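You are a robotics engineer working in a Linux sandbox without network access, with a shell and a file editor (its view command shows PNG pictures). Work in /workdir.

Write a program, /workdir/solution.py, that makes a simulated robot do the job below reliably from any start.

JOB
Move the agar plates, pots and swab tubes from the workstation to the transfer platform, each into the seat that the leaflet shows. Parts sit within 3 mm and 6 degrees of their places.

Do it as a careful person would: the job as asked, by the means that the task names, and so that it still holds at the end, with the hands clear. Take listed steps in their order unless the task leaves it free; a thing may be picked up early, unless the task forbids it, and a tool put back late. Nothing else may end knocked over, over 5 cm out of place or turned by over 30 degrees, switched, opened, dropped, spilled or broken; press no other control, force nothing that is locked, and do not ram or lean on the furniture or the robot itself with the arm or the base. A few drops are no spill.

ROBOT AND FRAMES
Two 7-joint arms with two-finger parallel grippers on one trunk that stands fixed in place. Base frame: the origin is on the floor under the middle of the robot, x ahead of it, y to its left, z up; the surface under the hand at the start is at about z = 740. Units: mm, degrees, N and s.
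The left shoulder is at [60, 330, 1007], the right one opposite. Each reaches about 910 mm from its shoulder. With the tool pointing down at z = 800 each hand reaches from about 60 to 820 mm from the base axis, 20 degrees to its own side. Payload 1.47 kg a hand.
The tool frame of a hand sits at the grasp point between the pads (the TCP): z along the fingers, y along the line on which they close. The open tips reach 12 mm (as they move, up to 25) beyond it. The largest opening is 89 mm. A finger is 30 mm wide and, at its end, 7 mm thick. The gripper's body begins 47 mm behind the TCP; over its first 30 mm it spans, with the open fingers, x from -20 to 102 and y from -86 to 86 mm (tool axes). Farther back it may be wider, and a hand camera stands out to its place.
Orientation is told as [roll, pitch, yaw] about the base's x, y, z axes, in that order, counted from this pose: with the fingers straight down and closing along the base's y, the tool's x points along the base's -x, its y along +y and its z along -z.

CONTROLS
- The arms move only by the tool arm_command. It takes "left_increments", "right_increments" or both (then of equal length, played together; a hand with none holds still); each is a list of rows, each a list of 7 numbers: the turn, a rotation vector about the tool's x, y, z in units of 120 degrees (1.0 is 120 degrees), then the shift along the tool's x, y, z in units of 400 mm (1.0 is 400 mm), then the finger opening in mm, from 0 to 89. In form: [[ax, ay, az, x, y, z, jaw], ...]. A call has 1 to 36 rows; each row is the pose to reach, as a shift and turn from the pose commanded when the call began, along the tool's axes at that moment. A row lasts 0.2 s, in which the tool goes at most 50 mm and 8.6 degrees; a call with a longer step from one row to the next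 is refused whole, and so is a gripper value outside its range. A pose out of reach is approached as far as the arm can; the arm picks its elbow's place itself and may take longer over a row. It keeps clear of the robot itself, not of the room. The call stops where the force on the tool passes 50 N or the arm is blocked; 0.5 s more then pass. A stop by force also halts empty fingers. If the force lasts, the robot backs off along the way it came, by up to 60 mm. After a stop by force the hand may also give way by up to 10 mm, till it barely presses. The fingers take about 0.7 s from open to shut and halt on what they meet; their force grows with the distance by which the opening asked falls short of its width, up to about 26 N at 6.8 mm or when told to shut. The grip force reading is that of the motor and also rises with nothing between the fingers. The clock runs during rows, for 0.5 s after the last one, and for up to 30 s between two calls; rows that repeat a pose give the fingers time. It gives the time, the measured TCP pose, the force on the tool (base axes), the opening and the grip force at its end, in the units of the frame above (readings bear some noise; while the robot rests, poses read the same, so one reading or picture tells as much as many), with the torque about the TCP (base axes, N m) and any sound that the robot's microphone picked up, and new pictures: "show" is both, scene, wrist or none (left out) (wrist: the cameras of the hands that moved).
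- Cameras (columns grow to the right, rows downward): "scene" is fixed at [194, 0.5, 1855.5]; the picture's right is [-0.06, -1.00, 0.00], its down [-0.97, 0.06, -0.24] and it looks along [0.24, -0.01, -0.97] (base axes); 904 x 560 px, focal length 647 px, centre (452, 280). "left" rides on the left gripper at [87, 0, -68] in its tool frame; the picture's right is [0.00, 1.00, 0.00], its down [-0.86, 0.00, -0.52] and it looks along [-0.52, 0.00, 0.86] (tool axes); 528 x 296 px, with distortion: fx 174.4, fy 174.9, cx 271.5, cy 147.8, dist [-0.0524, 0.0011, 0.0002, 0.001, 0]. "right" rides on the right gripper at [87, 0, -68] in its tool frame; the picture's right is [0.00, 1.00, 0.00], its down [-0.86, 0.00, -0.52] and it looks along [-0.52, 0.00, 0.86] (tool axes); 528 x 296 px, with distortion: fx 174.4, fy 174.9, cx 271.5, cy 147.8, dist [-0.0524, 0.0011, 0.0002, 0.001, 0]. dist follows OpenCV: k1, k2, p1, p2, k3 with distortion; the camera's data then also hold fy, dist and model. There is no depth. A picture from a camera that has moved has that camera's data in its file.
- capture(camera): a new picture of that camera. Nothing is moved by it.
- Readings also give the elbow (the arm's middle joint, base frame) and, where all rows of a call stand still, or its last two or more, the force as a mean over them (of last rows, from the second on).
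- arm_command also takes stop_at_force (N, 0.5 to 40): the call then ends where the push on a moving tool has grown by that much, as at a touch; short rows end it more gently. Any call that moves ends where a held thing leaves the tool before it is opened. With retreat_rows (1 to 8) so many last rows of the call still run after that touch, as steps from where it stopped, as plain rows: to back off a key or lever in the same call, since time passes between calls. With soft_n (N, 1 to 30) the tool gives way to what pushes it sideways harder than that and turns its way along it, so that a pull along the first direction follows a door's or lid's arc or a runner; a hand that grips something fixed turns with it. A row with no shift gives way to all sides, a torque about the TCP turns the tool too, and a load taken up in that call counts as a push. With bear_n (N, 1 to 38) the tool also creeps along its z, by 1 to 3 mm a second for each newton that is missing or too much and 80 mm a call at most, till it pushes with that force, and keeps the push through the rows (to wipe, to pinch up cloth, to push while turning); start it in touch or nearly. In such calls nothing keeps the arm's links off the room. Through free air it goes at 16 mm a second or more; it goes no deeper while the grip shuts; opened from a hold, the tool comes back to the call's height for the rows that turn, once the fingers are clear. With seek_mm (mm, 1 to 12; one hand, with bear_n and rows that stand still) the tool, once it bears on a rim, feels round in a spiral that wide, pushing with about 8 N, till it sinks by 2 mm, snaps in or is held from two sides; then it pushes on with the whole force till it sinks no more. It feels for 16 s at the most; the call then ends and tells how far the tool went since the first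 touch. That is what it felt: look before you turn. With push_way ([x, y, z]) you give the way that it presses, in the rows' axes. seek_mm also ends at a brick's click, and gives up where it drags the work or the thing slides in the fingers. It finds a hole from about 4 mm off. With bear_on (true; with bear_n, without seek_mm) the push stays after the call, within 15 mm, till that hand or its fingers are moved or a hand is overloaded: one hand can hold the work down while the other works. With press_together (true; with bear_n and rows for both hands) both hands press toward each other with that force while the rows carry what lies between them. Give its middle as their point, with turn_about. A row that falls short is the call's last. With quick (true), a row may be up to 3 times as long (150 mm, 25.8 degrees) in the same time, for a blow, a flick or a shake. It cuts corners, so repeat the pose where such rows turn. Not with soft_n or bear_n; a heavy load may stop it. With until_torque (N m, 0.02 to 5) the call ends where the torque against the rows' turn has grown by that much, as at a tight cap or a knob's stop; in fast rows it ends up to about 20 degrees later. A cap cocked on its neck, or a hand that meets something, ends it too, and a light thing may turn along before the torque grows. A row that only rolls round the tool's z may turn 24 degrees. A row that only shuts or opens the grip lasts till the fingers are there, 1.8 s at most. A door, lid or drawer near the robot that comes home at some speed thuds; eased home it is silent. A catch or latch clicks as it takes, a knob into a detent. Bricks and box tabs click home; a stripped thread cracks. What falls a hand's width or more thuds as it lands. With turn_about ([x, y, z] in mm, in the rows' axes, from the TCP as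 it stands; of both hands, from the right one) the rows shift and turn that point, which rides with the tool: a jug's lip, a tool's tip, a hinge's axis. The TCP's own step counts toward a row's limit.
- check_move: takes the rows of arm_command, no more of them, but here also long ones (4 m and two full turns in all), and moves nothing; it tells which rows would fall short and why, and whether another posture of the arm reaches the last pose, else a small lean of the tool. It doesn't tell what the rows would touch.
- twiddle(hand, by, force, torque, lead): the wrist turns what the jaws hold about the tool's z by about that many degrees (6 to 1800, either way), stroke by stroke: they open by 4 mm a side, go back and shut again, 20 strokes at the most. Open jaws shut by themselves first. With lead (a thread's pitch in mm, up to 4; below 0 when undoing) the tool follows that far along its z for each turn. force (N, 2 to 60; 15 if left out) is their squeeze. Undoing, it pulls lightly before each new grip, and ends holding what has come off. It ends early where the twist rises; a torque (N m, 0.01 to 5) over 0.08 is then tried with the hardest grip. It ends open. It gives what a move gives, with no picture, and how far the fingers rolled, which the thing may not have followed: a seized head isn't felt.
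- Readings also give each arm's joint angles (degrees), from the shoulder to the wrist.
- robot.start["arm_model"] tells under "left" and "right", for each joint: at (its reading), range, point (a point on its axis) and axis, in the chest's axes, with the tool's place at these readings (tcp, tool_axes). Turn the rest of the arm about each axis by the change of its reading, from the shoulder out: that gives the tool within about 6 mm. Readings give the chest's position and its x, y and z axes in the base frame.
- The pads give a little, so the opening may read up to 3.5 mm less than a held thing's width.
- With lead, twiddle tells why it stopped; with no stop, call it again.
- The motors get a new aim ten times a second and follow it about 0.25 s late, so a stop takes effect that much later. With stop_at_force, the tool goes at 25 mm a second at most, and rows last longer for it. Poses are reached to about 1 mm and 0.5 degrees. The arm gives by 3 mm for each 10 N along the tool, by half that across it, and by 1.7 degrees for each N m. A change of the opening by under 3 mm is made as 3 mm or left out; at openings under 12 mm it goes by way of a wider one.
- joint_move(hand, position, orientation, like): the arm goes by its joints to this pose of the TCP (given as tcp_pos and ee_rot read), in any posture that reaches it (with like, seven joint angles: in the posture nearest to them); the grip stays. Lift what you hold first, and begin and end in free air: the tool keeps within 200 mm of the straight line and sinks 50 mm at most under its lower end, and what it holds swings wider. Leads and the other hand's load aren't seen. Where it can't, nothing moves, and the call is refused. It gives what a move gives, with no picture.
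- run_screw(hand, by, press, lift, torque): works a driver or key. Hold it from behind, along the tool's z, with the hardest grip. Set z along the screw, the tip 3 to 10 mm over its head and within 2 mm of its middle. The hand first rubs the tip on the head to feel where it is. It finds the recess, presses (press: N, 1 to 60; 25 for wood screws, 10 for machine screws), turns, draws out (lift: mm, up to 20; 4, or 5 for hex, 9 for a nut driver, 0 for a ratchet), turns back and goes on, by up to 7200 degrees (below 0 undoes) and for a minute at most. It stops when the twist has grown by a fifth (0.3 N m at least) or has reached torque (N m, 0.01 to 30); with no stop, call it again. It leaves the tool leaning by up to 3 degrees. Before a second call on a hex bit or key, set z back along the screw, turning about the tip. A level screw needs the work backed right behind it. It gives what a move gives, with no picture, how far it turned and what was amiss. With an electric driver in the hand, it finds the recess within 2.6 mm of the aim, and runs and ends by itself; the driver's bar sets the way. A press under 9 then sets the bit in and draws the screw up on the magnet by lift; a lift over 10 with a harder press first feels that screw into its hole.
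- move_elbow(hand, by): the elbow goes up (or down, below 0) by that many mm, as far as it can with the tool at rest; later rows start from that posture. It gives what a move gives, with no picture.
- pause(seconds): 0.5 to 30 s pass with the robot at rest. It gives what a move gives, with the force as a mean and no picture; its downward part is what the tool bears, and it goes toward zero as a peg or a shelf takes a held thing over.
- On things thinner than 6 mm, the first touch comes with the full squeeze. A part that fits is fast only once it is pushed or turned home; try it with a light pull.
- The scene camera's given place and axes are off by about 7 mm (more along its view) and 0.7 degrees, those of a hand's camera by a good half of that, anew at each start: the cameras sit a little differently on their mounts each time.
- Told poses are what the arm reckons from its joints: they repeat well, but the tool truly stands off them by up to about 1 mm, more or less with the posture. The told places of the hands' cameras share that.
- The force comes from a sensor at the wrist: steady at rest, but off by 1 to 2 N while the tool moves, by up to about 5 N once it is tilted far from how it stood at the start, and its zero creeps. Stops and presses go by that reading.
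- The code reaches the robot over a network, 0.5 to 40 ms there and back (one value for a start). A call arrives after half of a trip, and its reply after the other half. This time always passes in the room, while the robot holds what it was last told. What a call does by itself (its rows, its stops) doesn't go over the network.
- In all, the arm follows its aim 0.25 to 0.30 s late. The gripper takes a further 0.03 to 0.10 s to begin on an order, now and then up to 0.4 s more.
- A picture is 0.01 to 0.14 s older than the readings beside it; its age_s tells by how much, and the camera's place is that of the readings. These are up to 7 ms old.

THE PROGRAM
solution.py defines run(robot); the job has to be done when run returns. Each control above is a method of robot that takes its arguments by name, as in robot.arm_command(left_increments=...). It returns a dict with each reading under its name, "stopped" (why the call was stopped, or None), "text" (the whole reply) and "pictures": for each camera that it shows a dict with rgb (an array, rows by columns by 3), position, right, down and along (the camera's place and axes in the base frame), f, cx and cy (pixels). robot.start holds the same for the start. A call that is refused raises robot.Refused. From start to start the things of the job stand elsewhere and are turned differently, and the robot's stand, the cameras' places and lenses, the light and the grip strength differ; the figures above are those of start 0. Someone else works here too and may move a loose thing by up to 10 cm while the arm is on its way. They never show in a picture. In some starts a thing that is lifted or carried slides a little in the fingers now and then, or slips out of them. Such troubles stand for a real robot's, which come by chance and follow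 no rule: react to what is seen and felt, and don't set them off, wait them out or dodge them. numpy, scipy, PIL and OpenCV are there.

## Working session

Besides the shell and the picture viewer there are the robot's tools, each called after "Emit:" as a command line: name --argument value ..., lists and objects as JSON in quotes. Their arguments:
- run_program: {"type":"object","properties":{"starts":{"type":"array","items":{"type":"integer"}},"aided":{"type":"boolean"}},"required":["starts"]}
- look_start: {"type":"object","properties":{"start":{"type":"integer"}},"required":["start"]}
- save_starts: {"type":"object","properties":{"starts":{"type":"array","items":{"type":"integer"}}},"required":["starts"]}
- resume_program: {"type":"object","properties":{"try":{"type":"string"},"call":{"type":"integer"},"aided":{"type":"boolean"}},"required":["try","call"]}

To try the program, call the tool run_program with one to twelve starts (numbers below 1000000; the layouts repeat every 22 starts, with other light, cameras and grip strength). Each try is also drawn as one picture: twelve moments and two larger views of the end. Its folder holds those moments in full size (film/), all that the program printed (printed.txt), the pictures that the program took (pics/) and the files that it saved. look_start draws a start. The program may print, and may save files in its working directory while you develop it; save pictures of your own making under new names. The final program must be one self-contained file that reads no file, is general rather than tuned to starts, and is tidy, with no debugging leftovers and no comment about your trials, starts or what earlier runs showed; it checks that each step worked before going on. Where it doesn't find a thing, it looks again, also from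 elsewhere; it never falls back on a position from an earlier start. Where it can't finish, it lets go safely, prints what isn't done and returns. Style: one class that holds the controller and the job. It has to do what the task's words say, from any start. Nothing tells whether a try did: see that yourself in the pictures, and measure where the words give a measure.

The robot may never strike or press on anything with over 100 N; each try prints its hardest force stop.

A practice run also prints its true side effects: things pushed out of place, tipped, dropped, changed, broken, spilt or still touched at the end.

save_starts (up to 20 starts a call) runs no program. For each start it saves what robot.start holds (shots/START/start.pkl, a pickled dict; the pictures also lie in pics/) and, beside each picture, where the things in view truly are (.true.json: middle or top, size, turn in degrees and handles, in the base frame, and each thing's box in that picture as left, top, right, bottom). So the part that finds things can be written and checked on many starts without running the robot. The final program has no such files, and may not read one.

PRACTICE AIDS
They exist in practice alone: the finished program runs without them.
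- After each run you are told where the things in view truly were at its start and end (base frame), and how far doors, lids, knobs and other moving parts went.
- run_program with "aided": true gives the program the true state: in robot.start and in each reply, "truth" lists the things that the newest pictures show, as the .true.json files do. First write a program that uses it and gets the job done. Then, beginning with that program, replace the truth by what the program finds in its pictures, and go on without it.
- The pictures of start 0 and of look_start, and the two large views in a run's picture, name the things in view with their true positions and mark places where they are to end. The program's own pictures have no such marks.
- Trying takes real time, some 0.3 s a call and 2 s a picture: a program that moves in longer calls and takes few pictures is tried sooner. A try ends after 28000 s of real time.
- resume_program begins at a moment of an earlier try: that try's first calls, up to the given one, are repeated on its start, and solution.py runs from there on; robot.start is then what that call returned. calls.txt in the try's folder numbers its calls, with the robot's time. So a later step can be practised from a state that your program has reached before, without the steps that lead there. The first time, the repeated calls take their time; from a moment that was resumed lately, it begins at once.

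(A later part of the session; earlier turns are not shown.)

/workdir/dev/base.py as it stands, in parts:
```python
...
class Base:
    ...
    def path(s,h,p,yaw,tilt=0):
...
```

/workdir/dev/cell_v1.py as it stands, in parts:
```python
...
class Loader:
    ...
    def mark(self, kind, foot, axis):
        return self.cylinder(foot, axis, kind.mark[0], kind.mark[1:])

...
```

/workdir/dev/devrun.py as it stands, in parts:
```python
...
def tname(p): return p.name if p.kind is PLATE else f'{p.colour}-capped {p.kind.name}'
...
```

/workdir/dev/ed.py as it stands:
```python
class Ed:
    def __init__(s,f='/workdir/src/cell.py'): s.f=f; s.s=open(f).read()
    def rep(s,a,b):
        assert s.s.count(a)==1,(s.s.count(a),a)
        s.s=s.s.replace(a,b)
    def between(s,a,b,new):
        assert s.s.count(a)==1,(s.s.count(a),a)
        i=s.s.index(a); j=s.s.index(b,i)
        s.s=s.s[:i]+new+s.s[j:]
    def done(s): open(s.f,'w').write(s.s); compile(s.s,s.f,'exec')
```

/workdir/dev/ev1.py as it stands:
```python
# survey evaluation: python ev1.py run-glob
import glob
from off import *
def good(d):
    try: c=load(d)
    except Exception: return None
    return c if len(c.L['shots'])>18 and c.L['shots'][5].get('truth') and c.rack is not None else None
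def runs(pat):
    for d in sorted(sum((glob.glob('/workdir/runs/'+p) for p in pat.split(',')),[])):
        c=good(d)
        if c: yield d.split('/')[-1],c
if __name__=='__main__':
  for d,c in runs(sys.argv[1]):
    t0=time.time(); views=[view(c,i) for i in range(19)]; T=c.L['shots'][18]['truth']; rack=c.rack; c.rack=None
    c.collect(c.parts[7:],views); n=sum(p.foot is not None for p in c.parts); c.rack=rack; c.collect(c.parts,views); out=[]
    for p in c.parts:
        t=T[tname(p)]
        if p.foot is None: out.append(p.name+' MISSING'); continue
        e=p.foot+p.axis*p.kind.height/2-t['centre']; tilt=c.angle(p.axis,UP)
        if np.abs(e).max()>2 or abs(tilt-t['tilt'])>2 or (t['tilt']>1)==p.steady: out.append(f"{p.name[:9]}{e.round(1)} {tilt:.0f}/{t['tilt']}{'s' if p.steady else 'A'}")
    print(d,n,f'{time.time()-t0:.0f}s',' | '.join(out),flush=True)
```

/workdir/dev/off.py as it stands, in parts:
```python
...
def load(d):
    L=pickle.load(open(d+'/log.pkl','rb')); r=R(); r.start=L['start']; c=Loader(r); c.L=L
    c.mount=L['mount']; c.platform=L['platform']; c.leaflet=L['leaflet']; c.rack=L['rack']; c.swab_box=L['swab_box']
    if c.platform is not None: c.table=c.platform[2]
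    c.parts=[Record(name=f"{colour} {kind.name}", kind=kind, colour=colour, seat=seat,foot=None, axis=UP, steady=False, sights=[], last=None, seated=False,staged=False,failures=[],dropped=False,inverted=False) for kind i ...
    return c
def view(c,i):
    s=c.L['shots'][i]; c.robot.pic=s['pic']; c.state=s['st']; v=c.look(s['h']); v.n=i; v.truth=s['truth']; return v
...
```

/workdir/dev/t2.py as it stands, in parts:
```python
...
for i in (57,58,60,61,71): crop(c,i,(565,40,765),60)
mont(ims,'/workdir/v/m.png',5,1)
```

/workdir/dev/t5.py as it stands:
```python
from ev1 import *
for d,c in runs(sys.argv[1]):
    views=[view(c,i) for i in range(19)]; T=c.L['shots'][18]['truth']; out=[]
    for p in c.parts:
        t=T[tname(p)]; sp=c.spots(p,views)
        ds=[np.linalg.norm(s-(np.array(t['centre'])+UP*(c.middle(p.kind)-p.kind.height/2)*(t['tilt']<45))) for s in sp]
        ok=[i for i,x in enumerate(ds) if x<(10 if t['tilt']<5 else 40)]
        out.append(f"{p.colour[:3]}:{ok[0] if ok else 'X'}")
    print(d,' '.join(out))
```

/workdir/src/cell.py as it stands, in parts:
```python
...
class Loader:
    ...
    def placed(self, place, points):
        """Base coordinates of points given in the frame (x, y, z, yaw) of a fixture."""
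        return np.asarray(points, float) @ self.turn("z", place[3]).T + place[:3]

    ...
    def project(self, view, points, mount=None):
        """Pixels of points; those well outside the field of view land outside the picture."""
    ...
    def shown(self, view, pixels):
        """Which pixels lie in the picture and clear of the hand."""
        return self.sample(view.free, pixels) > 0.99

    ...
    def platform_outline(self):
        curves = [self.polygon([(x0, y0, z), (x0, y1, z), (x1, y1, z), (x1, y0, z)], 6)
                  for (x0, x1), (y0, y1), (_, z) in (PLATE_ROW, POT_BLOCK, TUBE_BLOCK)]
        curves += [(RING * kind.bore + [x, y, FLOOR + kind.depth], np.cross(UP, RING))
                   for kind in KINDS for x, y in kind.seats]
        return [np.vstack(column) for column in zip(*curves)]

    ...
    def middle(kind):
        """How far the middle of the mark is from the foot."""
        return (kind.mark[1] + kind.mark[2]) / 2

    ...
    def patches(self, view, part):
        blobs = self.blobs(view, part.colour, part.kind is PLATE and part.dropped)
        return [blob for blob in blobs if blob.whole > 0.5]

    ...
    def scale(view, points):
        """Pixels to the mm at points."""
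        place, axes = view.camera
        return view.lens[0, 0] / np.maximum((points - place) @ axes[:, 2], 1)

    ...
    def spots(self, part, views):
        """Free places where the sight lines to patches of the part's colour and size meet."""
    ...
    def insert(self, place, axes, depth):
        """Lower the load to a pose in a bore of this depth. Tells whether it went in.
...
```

```bash
cd /workdir/dev; cat > t6.py <<'EOF'
from ev1 import *
c=load('/workdir/runs/'+sys.argv[1]); idx=eval(sys.argv[2]); p=c.parts[int(sys.argv[3])]
views=[view(c,i) for i in idx]; T=c.L['shots'][idx[-1]]['truth']; t=T[tname(p)]
ctr=np.array(t['centre'])+UP*(c.middle(p.kind)-p.kind.height/2)*(t['tilt']<45); print(ctr,t['tilt'])
tiles=[]
for v in views:
    px=c.project(v,ctr[None]); size=p.kind.mark[0]*c.scale(v,ctr)
    bl=c.patches(v,p); near=[b for b in bl if np.linalg.norm(b.middle-px[0])<2*size+3]
    print(v.n,'shown',c.shown(v,px)[0],'size %.1f'%size,'nblobs',len(bl),[(round(b.area/size**2,1),round(np.linalg.norm(b.middle-px[0])/size,2)) for b in near])
    if c.shown(v,px)[0]:
        im=np.clip(v.image*150,0,255).astype(np.uint8); im=cv2.resize(im,None,fx=4,fy=4,interpolation=cv2.INTER_LINEAR)
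        for b in bl: cv2.polylines(im,[((b.outline+0.5)*4).astype(np.int32)],True,(255,0,0),1)
        im=cv2.copyMakeBorder(im,150,150,150,150,cv2.BORDER_CONSTANT); x,y=((px[0]+0.5)*4+150).astype(int)
        im=im[y-150:y+150,x-150:x+150].copy(); cv2.putText(im,str(v.n),(5,20),0,0.7,(0,255,255),2); tiles.append(im)
print([s.round() for s in c.spots(p,views)])
while len(tiles)%4: tiles.append(tiles[0]*0)
cv2.imwrite('/workdir/v/m.png',np.vstack([np.hstack(tiles[i:i+4]) for i in range(0,len(tiles),4)])[...,::-1])
EOF
python t6.py 019_start44 "range(19)" 8
```

```text
[729.  95. 820.] 0
0 shown True size 4.1 nblobs 20 [(np.float64(5.4), np.float64(0.23))]
1 shown True size 5.5 nblobs 33 [(np.float64(6.1), np.float64(0.11))]
2 shown False size 1273.1 nblobs 23 [(np.float64(0.0), np.float64(0.31)), (np.float64(0.0), np.float64(0.32)), (np.float64(0.0), np.float64(0.3)), (np.float64(0.0), np.float64(0.29)), (np.float64(0.0), np.float64(0.28)), (np.float64(0.0), np.float64(0.29)), (np.float64(0.0), np.float64(0.28)), (np.float64(0.0), np.float64(0.27)), (np.float64(0.0), np.float64(0.26)), (np.float64(0.0), np.float64(0.26)), (np.float64(0.0), np.float64(0.26)), (np.float64(0.0), np.float64(0.26)), (np.float64(0.0), np.float64(0.22)), (np.float64(0.0), np.float64(0.26)), (np.float64(0.0), np.float64(0.21)), (np.float64(0.0), np.float64(0.22)), (np.float64(0.0), np.float64(0.22)), (np.float64(0.0), np.float64(0.22)), (np.float64(0.0), np.float64(0.16)), (np.float64(0.0), np.float64(0.11)), (np.float64(0.0), np.float64(0.12)), (np.float64(0.0), np.float64(0.12)), (np.float64(0.0), np.float64(0.12))]
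3 shown False size 7.0 nblobs 20 []
4 shown False size 4.3 nblobs 30 []
5 shown True size 3.2 nblobs 32 [(np.float64(6.2), np.float64(0.11))]
6 shown False size 1273.1 nblobs 15 [(np.float64(0.0), np.float64(0.31)), (np.float64(0.0), np.float64(0.34)), (np.float64(0.0), np.float64(0.31)), (np.float64(0.0), np.float64(0.3)), (np.float64(0.0), np.float64(0.34)), (np.float64(0.0), np.float64(0.29)), (np.float64(0.0), np.float64(0.26)), (np.float64(0.0), np.float64(0.21)), (np.float64(0.0), np.float64(0.27)), (np.float64(0.0), np.float64(0.25)), (np.float64(0.0), np.float64(0.22)), (np.float64(0.0), np.float64(0.17)), (np.float64(0.0), np.float64(0.24)), (np.float64(0.0), np.float64(0.22)), (np.float64(0.0), np.float64(0.16))]
7 shown True size 5.8 nblobs 23 []
8 shown False size 7.3 nblobs 24 []
9 shown False size 10.7 nblobs 35 []
10 shown False size 170.5 nblobs 16 [(np.float64(0.0), np.float64(1.83)), (np.float64(0.0), np.float64(1.48)), (np.float64(0.0), np.float64(1.52)), (np.float64(0.0), np.float64(1.2)), (np.float64(0.0), np.float64(1.02)), (np.float64(0.0), np.float64(1.41)), (np.float64(0.0), np.float64(1.9)), (np.float64(0.0), np.float64(0.96)), (np.float64(0.0), np.float64(1.04)), (np.float64(0.0), np.float64(1.46))]
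11 shown True size 4.4 nblobs 22 []
12 shown True size 3.7 nblobs 25 []
13 shown True size 4.1 nblobs 30 [(np.float64(6.2), np.float64(0.45))]
14 shown False size 3.1 nblobs 11 []
15 shown True size 4.5 nblobs 18 []
16 shown True size 5.4 nblobs 22 [(np.float64(4.6), np.float64(0.37))]
17 shown True size 5.0 nblobs 11 [(np.float64(8.9), np.float64(0.1))]
18 shown False size 3.5 nblobs 21 []
[array([764., -81., 853.]), array([ 787., -412.,  854.]), array([ 791., -426.,  853.]), array([ 738., -342.,  885.]), array([ 786., -392.,  855.])]
```

View /workdir/v/m.png

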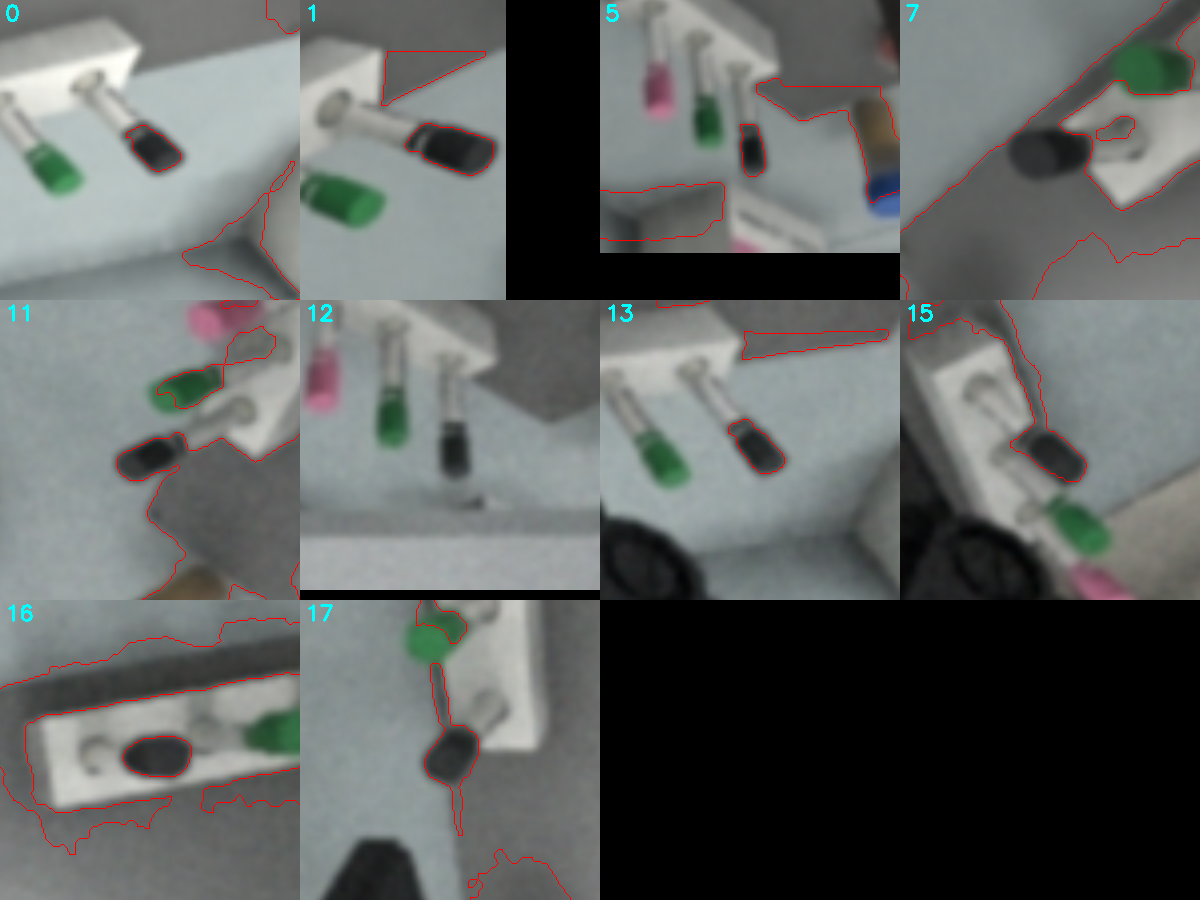

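```bash
cd /workdir/dev; cat > /tmp/e.py <<'EOF'
import sys; sys.path.insert(0,'/workdir/dev')
from ed import Ed
e=Ed()
e.rep('''            closed = cv2.morphologyEx(np.minimum(value, 1), cv2.MORPH_CLOSE, np.ones((41, 41)))
            score, floor = (closed - value) / (closed + 0.04) * free, 0.22
''','''            closed = cv2.morphologyEx(np.minimum(value, 0.7), cv2.MORPH_CLOSE, np.ones((41, 41)))
            score, floor = (closed - value) / (closed + 0.04) * free, 0.25
''')
e.done()
EOF
python /tmp/e.py; python t5.py '019*,012*,017*'; python t6.py 019_start44 "range(19)" 8 | tail -1
```

```text
012_start1 pur:0 yel:0 red:0 bro:0 blu:0 ora:0 gre:1 gre:0 bla:1 pin:0
012_start2 pur:0 yel:1 red:0 bro:0 blu:0 ora:0 gre:0 gre:0 bla:0 pin:0
012_start4 pur:0 yel:0 red:0 bro:0 blu:0 ora:0 gre:0 gre:0 bla:0 pin:0
012_start6 pur:0 yel:0 red:0 bro:0 blu:0 ora:0 gre:1 gre:0 bla:0 pin:0
017_start1 pur:0 yel:0 red:0 bro:0 blu:0 ora:0 gre:0 gre:0 bla:0 pin:0
017_start2 pur:0 yel:1 red:0 bro:0 blu:0 ora:0 gre:0 gre:0 bla:1 pin:0
019_start44 pur:0 yel:0 red:0 bro:0 blu:0 ora:0 gre:1 gre:1 bla:0 pin:0
019_start47 pur:0 yel:0 red:0 bro:0 blu:0 ora:0 gre:0 gre:2 bla:3 pin:0
019_start49 pur:0 yel:0 red:0 bro:0 blu:0 ora:0 gre:1 gre:0 bla:0 pin:0
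019_start51 pur:0 yel:0 red:0 bro:0 blu:0 ora:0 gre:1 gre:0 bla:0 pin:0
019_start52 pur:0 yel:0 red:0 bro:0 blu:0 ora:X gre:0 gre:1 bla:0 pin:0
019_start53 pur:0 yel:1 red:0 bro:0 blu:0 ora:0 gre:0 gre:0 bla:0 pin:0
019_start54 pur:0 yel:0 red:0 bro:0 blu:0 ora:0 gre:1 gre:0 bla:0 pin:0
019_start55 pur:0 yel:0 red:0 bro:0 blu:0 ora:X gre:0 gre:1 bla:0 pin:0
019_start56 pur:0 yel:0 red:0 bro:0 blu:0 ora:0 gre:0 gre:0 bla:0 pin:0
019_start57 pur:0 yel:0 red:0 bro:0 blu:0 ora:0 gre:1 gre:0 bla:0 pin:0
[array([727.,  95., 823.]), array([765., -80., 855.]), array([ 716., -271.,  806.]), array([ 692., -242.,  859.]), array([578.,  42., 753.])]
```

View /workdir/v/m.png

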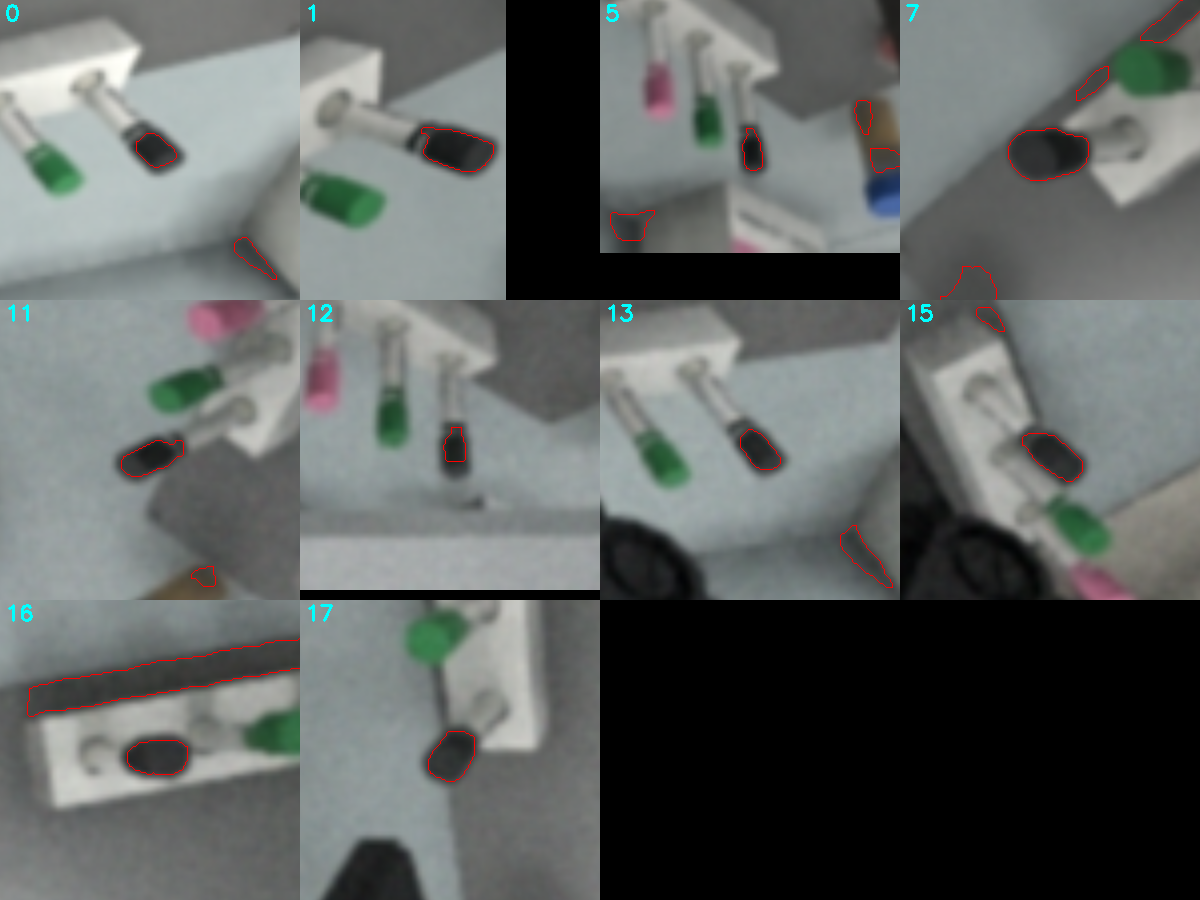

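```bash
cd /workdir/dev; python t6.py 019_start55 "range(19)" 5 | grep -v False | sed 's/np.float64//g' | cut -c1-200
```

```text
[763.  248.  803.2] 0
0 shown True size 11.7 nblobs 4 [((1.5), (0.51))]
7 shown True size 14.4 nblobs 1 [((4.0), (0.68))]
11 shown True size 11.1 nblobs 3 [((3.6), (1.32))]
13 shown True size 11.0 nblobs 3 [((3.0), (0.78))]
14 shown True size 10.3 nblobs 1 [((3.5), (0.53))]
15 shown True size 14.0 nblobs 1 [((3.9), (0.33))]
16 shown True size 14.7 nblobs 1 [((3.3), (0.04))]
18 shown True size 8.1 nblobs 2 [((2.2), (0.48))]
[array([763., 251., 813.]), array([787., 269., 780.])]
```

View /workdir/v/m.png

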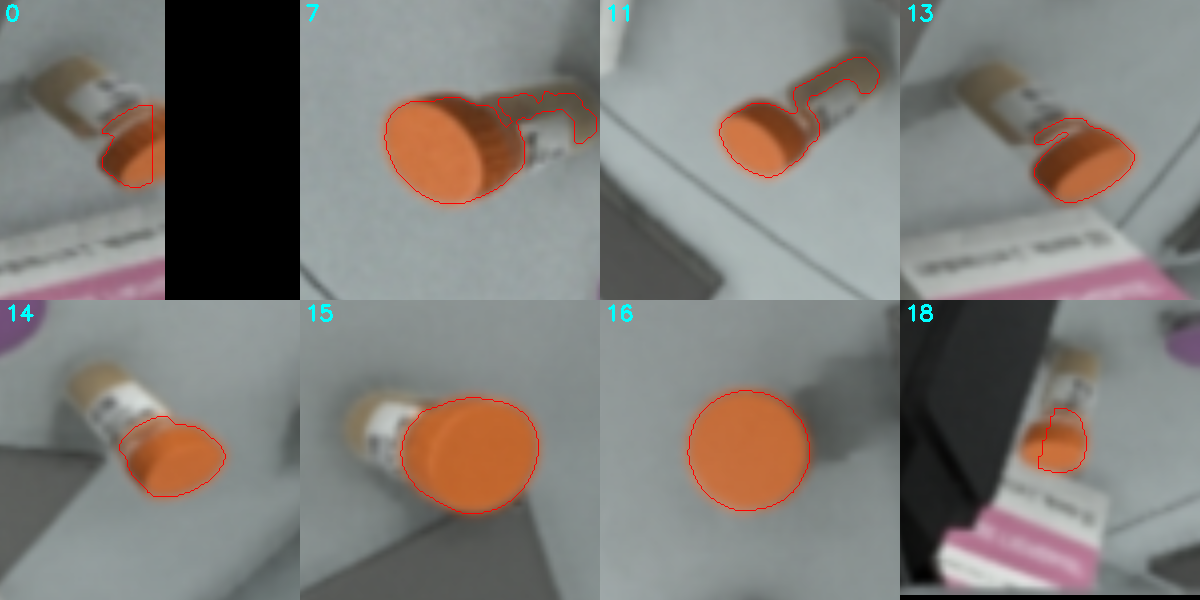

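```bash
cd /workdir/dev; python - <<'EOF'
from ev1 import *
for r in ('019_start55','019_start52'):
    c=load('/workdir/runs/'+r)
    for i in (0,7,13,16,18,19,25,40):
        print(r,i,{k:v for k,v in c.L['shots'][i]['truth']['orange-capped pot'].items() if k!='box'})
    print(c.L['shots'][18]['truth']['blue-capped pot'],c.platform)
EOF
grep -n "orange" /workdir/runs/019_start55/dev.txt | head -8;  grep -n "orange" /workdir/runs/019_start52/dev.txt | head -8
```

```text
019_start55 0 {'name': 'orange-capped pot', 'centre': [763.0, 248.0, 775.0], 'size': [42.0, 42.0, 71.0], 'yaw': -93.0, 'tilt': 0, 'foot_top_z': [740.0, 811.0]}
019_start55 7 {'name': 'orange-capped pot', 'centre': [763.0, 248.0, 775.0], 'size': [42.0, 42.0, 71.0], 'yaw': -93.0, 'tilt': 0, 'foot_top_z': [740.0, 811.0]}
019_start55 13 {'name': 'orange-capped pot', 'centre': [763.0, 248.0, 775.0], 'size': [42.0, 42.0, 71.0], 'yaw': -93.0, 'tilt': 0, 'foot_top_z': [740.0, 811.0]}
019_start55 16 {'name': 'orange-capped pot', 'centre': [763.0, 248.0, 775.0], 'size': [42.0, 42.0, 71.0], 'yaw': -93.0, 'tilt': 0, 'foot_top_z': [740.0, 811.0]}
019_start55 18 {'name': 'orange-capped pot', 'centre': [763.0, 248.0, 775.0], 'size': [42.0, 42.0, 71.0], 'yaw': -93.0, 'tilt': 0, 'foot_top_z': [740.0, 811.0]}
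019_start55 19 {'name': 'orange-capped pot', 'centre': [763.0, 248.0, 775.0], 'size': [42.0, 42.0, 71.0], 'yaw': -93.0, 'tilt': 0, 'foot_top_z': [740.0, 811.0]}
019_start55 25 {'name': 'orange-capped pot', 'centre': [763.0, 248.0, 775.0], 'size': [42.0, 42.0, 71.0], 'yaw': -93.0, 'tilt': 0, 'foot_top_z': [740.0, 811.0]}
019_start55 40 {'name': 'orange-capped pot', 'centre': [763.0, 248.0, 775.0], 'size': [42.0, 42.0, 71.0], 'yaw': -93.0, 'tilt': 0, 'foot_top_z': [740.0, 811.0]}
{'name': 'blue-capped pot', 'centre': [523.0, 275.0, 775.0], 'size': [42.0, 42.0, 71.0], 'yaw': 53.0, 'tilt': 0, 'foot_top_z': [740.0, 811.0]} [ 606.5257513  -284.72742492  739.60271799    0.03546155]
019_start52 0 {'name': 'orange-capped pot', 'centre': [647.0, 186.0, 781.0], 'size': [42.0, 42.0, 71.0], 'yaw': 38.0, 'tilt': 0, 'foot_top_z': [746.0, 817.0]}
019_start52 7 {'name': 'orange-capped pot', 'centre': [647.0, 186.0, 781.0], 'size': [42.0, 42.0, 71.0], 'yaw': 38.0, 'tilt': 0, 'foot_top_z': [746.0, 817.0]}
019_start52 13 {'name': 'orange-capped pot', 'centre': [647.0, 186.0, 781.0], 'size': [42.0, 42.0, 71.0], 'yaw': 38.0, 'tilt': 0, 'foot_top_z': [746.0, 817.0]}
019_start52 16 {'name': 'orange-capped pot', 'centre': [647.0, 186.0, 781.0], 'size': [42.0, 42.0, 71.0], 'yaw': 38.0, 'tilt': 0, 'foot_top_z': [746.0, 817.0]}
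019_start52 18 {'name': 'orange-capped pot', 'centre': [647.0, 186.0, 781.0], 'size': [42.0, 42.0, 71.0], 'yaw': 38.0, 'tilt': 0, 'foot_top_z': [746.0, 817.0]}
019_start52 19 {'name': 'orange-capped pot', 'centre': [647.0, 186.0, 781.0], 'size': [42.0, 42.0, 71.0], 'yaw': 38.0, 'tilt': 0, 'foot_top_z': [746.0, 817.0]}
019_start52 25 {'name': 'orange-capped pot', 'centre': [647.0, 186.0, 781.0], 'size': [42.0, 42.0, 71.0], 'yaw': 38.0, 'tilt': 0, 'foot_top_z': [746.0, 817.0]}
019_start52 40 {'name': 'orange-capped pot', 'centre': [647.0, 186.0, 781.0], 'size': [42.0, 42.0, 71.0], 'yaw': 38.0, 'tilt': 0, 'foot_top_z': [746.0, 817.0]}
{'name': 'blue-capped pot', 'centre': [748.0, 327.0, 781.0], 'size': [42.0, 42.0, 71.0], 'yaw': -147.0, 'tilt': 0, 'foot_top_z': [746.0, 817.0]} [ 556.39219375 -134.37222858  739.58811531    0.23146742]
2:[17 31s cpu1] plan 6 ['purple', 'yellow', 'red', 'brown', 'blue', 'orange', 'green', 'green', 'black', 'pink']
10:[47 87s cpu15]    orange pot: err [5.8 2.6 9.5] tilt 12/0 ASKEW n4
73:[200 356s cpu27] PLAN orange pot [776. 253. 750.] ('left', 0, 'spin -164 merit 10.7 play 18', array([410., -30., 740.]))
74:[203 364s cpu28]   sight 52 orange pot: err [ 5.6 -1.6  7.9] tilt 10/0 ASKEW n4
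75:[203 364s cpu28] PLAN orange pot [775. 244. 748.] ('left', 0, 'spin 161 merit 10.9 play 18', array([410., -30., 740.]))
77:[205 367s cpu28]   sight 53 orange pot: err [-1.6  1.1  0.1] tilt 0/0 steady n4
78:[205 367s cpu29] PLAN orange pot [761. 249. 740.] ('left', 15, 'spin 170 merit 10.9 play 18', array([410., -30., 740.]))
79:[207 369s cpu29]   sight 54 orange pot: err [-2.3  0.6  0.1] tilt 0/0 steady n4
2:[15 28s cpu2] plan 6 ['purple', 'yellow', 'red', 'brown', 'blue', 'orange', 'green', 'green', 'black', 'pink']
10:[45 83s cpu16]    orange pot: err [ 158.9 -256.4   -5.9] tilt 0/0 steady n4
67:[175 339s cpu26] PLAN orange pot [806. -70. 740.] None
73:[190 369s cpu28] PLAN orange pot [806. -70. 740.] None
75:[190 369s cpu28] SETBACK no way to take the orange pot was found
76:[194 381s cpu29]   SEARCHED 51 orange pot: err [ 0.1 -1.8  2.7] tilt 10/0 ASKEW n1 [647.0, 186.0, 781.0]
77:[194 381s cpu29] PLAN orange pot [644. 189. 749.] ('left', 0, 'spin 52 merit 10.7 play 18', array([ 380., -180.,  740.]))
78:[197 394s cpu29]   sight 52 orange pot: err [-1.  -0.4  0.1] tilt 0/0 steady n1
```

```bash
cd /workdir/dev; cat > t7.py <<'EOF'
from ev1 import *
c=load('/workdir/runs/'+sys.argv[1]); idx=eval(sys.argv[2]); p=c.parts[int(sys.argv[3])]
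views=[view(c,i) for i in idx]; T=c.L['shots'][idx[-1]]['truth']; t=T[tname(p)]
foot=np.array(t['centre'])-UP*p.kind.height/2; ctr=foot+UP*c.middle(p.kind)
tiles=[]
for v in views:
    px=c.project(v,ctr[None])
    if c.shown(v,px)[0]:
        im=np.clip(v.image*150,0,255).astype(np.uint8); im=cv2.resize(im,None,fx=4,fy=4,interpolation=cv2.INTER_LINEAR)
        for r,h in ((p.kind.mark[0],p.kind.mark[1]),(p.kind.mark[0],p.kind.mark[2]),(p.kind.bore,0)):
            cv2.polylines(im,[((c.project(v,foot+UP*h+RING*r)+0.5)*4).astype(np.int32)],True,(0,255,255),1)
        im=cv2.copyMakeBorder(im,150,150,150,150,cv2.BORDER_CONSTANT); x,y=((px[0]+0.5)*4+150).astype(int)
        im=im[y-150:y+150,x-150:x+150].copy(); cv2.putText(im,str(v.n),(5,20),0,0.7,(0,255,255),2); tiles.append(im)
while len(tiles)%4: tiles.append(tiles[0]*0)
cv2.imwrite('/workdir/v/m.png',np.vstack([np.hstack(tiles[i:i+4]) for i in range(0,len(tiles),4)])[...,::-1])
EOF
python t7.py 019_start55 "range(19)" 5
```

```text
(no output)
```

View /workdir/v/m.png

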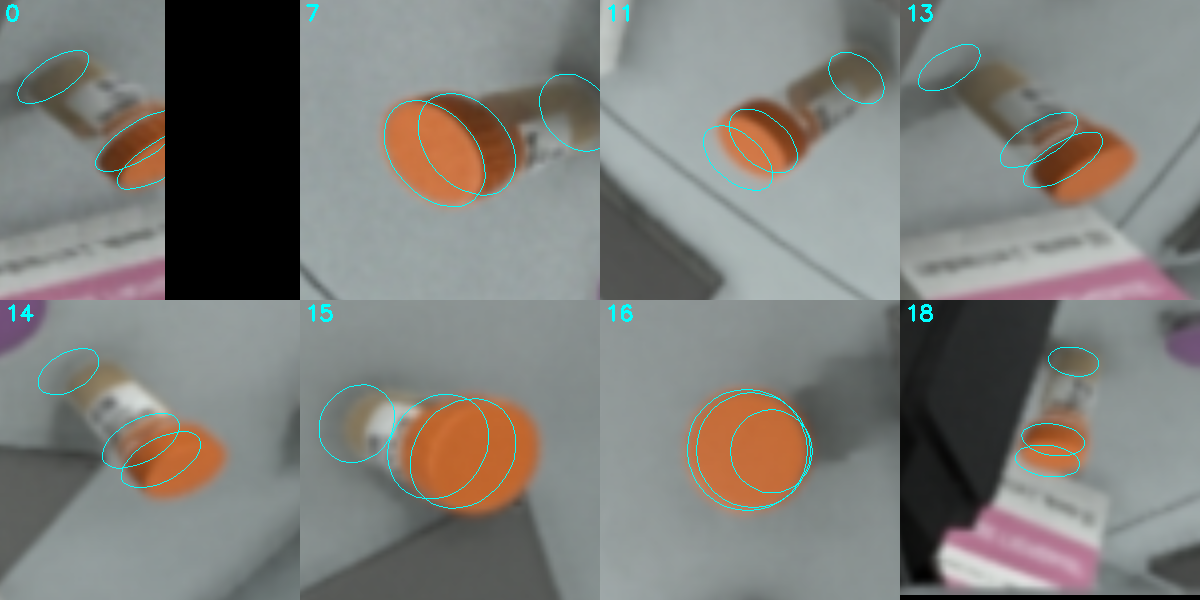

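```bash
cd /workdir/runs; grep -H "calib" 019_*/dev.txt 017_*/dev.txt 012_*/dev.txt | sed 's/.dev.txt:\[[^]]*\]//' | cut -c1-160; sed -n 1,16p 019_start55/dev.txt | cut -c1-140
```

```text
019_start44 calib right 5 True [ 556.3 -234.9  739.9    0.2] [ 2.3  -1.74 -1.52 -0.42  0.25  0.2 ] 451.4
019_start44 calib left 5 True [ 556.3 -234.9  739.9    0.2] [ 3.46  3.86 -7.23 -0.05  0.27  0.31] 340.2
019_start47 calib right 5 True [ 606.2 -284.6  739.6    0. ] [ 4.28  2.8   0.67  0.23  0.2  -0.27] 427.4
019_start47 calib left 5 True [ 606.2 -284.6  739.6    0. ] [-2.83  1.59 -1.34  0.6   0.95  0.27] 144.6
019_start49 calib right 5 True [ 555.9 -234.3  739.8    0.3] [ 1.1  -0.45 -8.75 -0.29  0.32 -0.12] 447.4
019_start49 calib left 5 True [ 555.9 -234.3  739.8    0.3] [ 0.86  1.86  4.53  0.03 -0.04 -0.38] 359.0
019_start51 calib right 5 True [ 556.4 -184.3  739.6    0.2] [ 2.97  3.18 -5.81  0.24  0.05 -0.08] 457.4
019_start51 calib left 5 True [ 556.4 -184.3  739.6    0.2] [-2.07 -1.97 -2.26  0.46 -0.19 -0.43] 368.4
019_start52 calib right 5 True [ 556.4 -134.4  739.6    0.2] [ 1.69 -3.   -8.17  0.1   0.44 -0.21] 462.6
019_start52 calib left 5 True [ 556.4 -134.4  739.6    0.2] [ 2.52 -1.45 -8.22  0.29 -0.06 -0.51] 367.6
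019_start53 calib right 5 True [ 556.8 -184.   739.5    0.1] [3.21 0.75 2.45 0.07 0.41 0.05] 460.2
019_start53 calib left 5 True [ 556.8 -184.   739.5    0.1] [-0.14  0.91 -2.8  -0.22 -0.04  0.32] 376.2
019_start54 calib right 5 True [ 607.  -235.3  739.8    0.2] [-5.9   0.77 -2.87  0.05  0.06 -0.15] 450.2
019_start54 calib left 5 True [ 607.  -235.3  739.8    0.2] [ 2.48  3.28 -4.53 -0.05 -0.31 -0.18] 399.0
019_start55 calib right 5 True [ 606.5 -284.7  739.6    0. ] [-3.82  4.7  -2.37 -0.18  0.31  0.01] 445.2
019_start55 calib left 5 True [ 606.5 -284.7  739.6    0. ] [-4.87  0.35 -6.8   0.61  0.88  0.82] 151.4
019_start56 calib right 5 True [ 556.2 -234.5  739.8    0.2] [-0.66  4.81 -1.44 -0.03 -0.06 -0.07] 461.2
019_start56 calib left 5 True [ 556.2 -234.5  739.8    0.2] [ 0.66  1.88 -7.15  0.29 -0.06  0.18] 387.2
019_start57 calib right 5 True [ 556.5 -184.6  739.6   -0. ] [ 1.22 -2.46 -7.32  0.11 -0.41 -0.  ] 472.8
019_start57 calib left 5 True [ 556.5 -184.6  739.6   -0. ] [ 0.39  2.61  2.95 -0.03  0.13 -0.04] 368.4
017_start1 calib right 5 True [ 556.8 -235.3  739.4    0.3] [-0.96  3.04 -3.11 -0.25 -0.27 -0.3 ] 446.6
017_start1 calib left 5 True [ 556.8 -235.3  739.4    0.3] [ 2.39  1.11 -2.79  0.13  0.09 -0.26] 365.2
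017_start2 calib right 5 True [ 557.2 -133.7  739.5    0.1] [-1.3   2.56 -1.44  0.19  0.01 -0.15] 463.6
017_start2 calib left 5 True [ 557.2 -133.7  739.5    0.1] [-1.21  0.22 -1.25  0.05  0.06  0.05] 368.6
012_start1 calib right 5 True [ 556.9 -235.3  739.3    0.1] [-0.86  3.63 -2.85 -0.1  -0.33 -0.14] 448.0
012_start1 calib left 5 True [ 556.9 -235.3  739.3    0.1] [ 2.39  1.2  -2.95  0.14  0.08 -0.16] 341.0
012_start2 calib right 5 True [ 557.4 -133.8  739.3    0.1] [-1.23  2.86 -1.25  0.26  0.02 -0.14] 459.2
012_start2 calib left 5 True [ 557.4 -133.8  739.3    0.1] [-0.8  -0.19 -1.03 -0.01 -0.06  0.04] 408.6
012_start4 calib right 5 True [ 556.4 -233.3  739.7    0.2] [-0.02  1.12  1.11 -0.28  0.15 -0.37] 437.4
012_start4 calib left 5 True [ 556.4 -233.3  739.7    0.2] [-1.89  2.7  -6.6  -0.02 -0.31 -0.18] 351.6
012_start6 calib right 5 True [ 556.6 -433.9  739.6    0.1] [-2.11  1.57 -1.79  0.17 -0.06  0.29] 455.2
012_start6 calib left 5 True [ 556.6 -433.9  739.6    0.1] [ 0.6  -1.83  0.83 -0.    0.06  0.02] 241.6
[15 23s cpu1] calib right 5 True [ 606.5 -284.7  739.6    0. ] [-3.82  4.7  -2.37 -0.18  0.31  0.01] 445.2
[17 31s cpu1] plan 6 ['purple', 'yellow', 'red', 'brown', 'blue', 'orange', 'green', 'green', 'black', 'pink']
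[35 64s cpu2] calib left 5 True [ 606.5 -284.7  739.6    0. ] [-4.87  0.35 -6.8   0.61  0.88  0.82] 151.4
[47 87s cpu15] leaflet [ 833.9 -296.2  740.8    1. ] rack [778.7  -1.7 739.6  -0.4] box (array([951., 323., 780.]), array([55., 85., 40.]))
[47 87s cpu15]    purple agar plate: err [ 0.8 -1.6 -0.4] tilt 0/0 steady n4
[47 87s cpu15]    yellow agar plate: err [-2.7 -0.9  1.5] tilt 6/7 ASKEW n4
[47 87s cpu15]    red agar plate: err [-0.8 -0.1 -0.4] tilt 0/0 steady n4
[47 87s cpu15]    brown agar plate: err [-2.4 -1.1  2.3] tilt 14/13 ASKEW n4
[47 87s cpu15]    blue pot: err [-0.6 -0.6  0.1] tilt 0/0 steady n4
[47 87s cpu15]    orange pot: err [5.8 2.6 9.5] tilt 12/0 ASKEW n4
[47 87s cpu15]    green pot: err [-1.2  0.   0.1] tilt 0/0 steady n4
[47 87s cpu15]    green swab tube: err [ 0.2 -0.3  0.1] tilt 0/0 steady n4
[47 87s cpu15]    black swab tube: err [-0.3 -0.1  0.1] tilt 0/0 steady n4
[47 87s cpu15]    pink swab tube: err [-0.1 -0.8  0.1] tilt 0/0 steady n4
[47 87s cpu16] PLAN purple agar plate [672. 285. 740.] ('left', 0, 'spin 100 merit 11.0 play 18', array([410., -60., 740.]))
[49 103s cpu16]   sight 19 purple agar plate: err [-1.1  0.1 -0.4] tilt 0/0 steady n4
```

```bash
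cd /workdir/dev; cat > t8.py <<'EOF'
from ev1 import *
c=load('/workdir/runs/'+sys.argv[1]); idx=eval(sys.argv[2])
views=[view(c,i) for i in idx]; tiles=[]
pts=c.placed(c.platform,c.platform_outline()[0])
for v in views:
    im=np.clip(v.image*150,0,255).astype(np.uint8); im=cv2.resize(im,None,fx=2,fy=2,interpolation=cv2.INTER_LINEAR)
    for x,y in ((c.project(v,pts)+0.5)*2).astype(int): cv2.circle(im,(int(x),int(y)),0,(0,255,255),1)
    cv2.putText(im,f'{v.n} {v.hand} {v.tool[0].round()}',(5,20),0,0.7,(0,255,255),2); tiles.append(im)
while len(tiles)%2: tiles.append(tiles[0]*0)
cv2.imwrite('/workdir/v/m.png',np.vstack([np.hstack(tiles[i:i+2]) for i in range(0,len(tiles),2)])[...,::-1])
EOF
python t8.py 019_start55 "range(9,14)"
```

```text
(no output)
```

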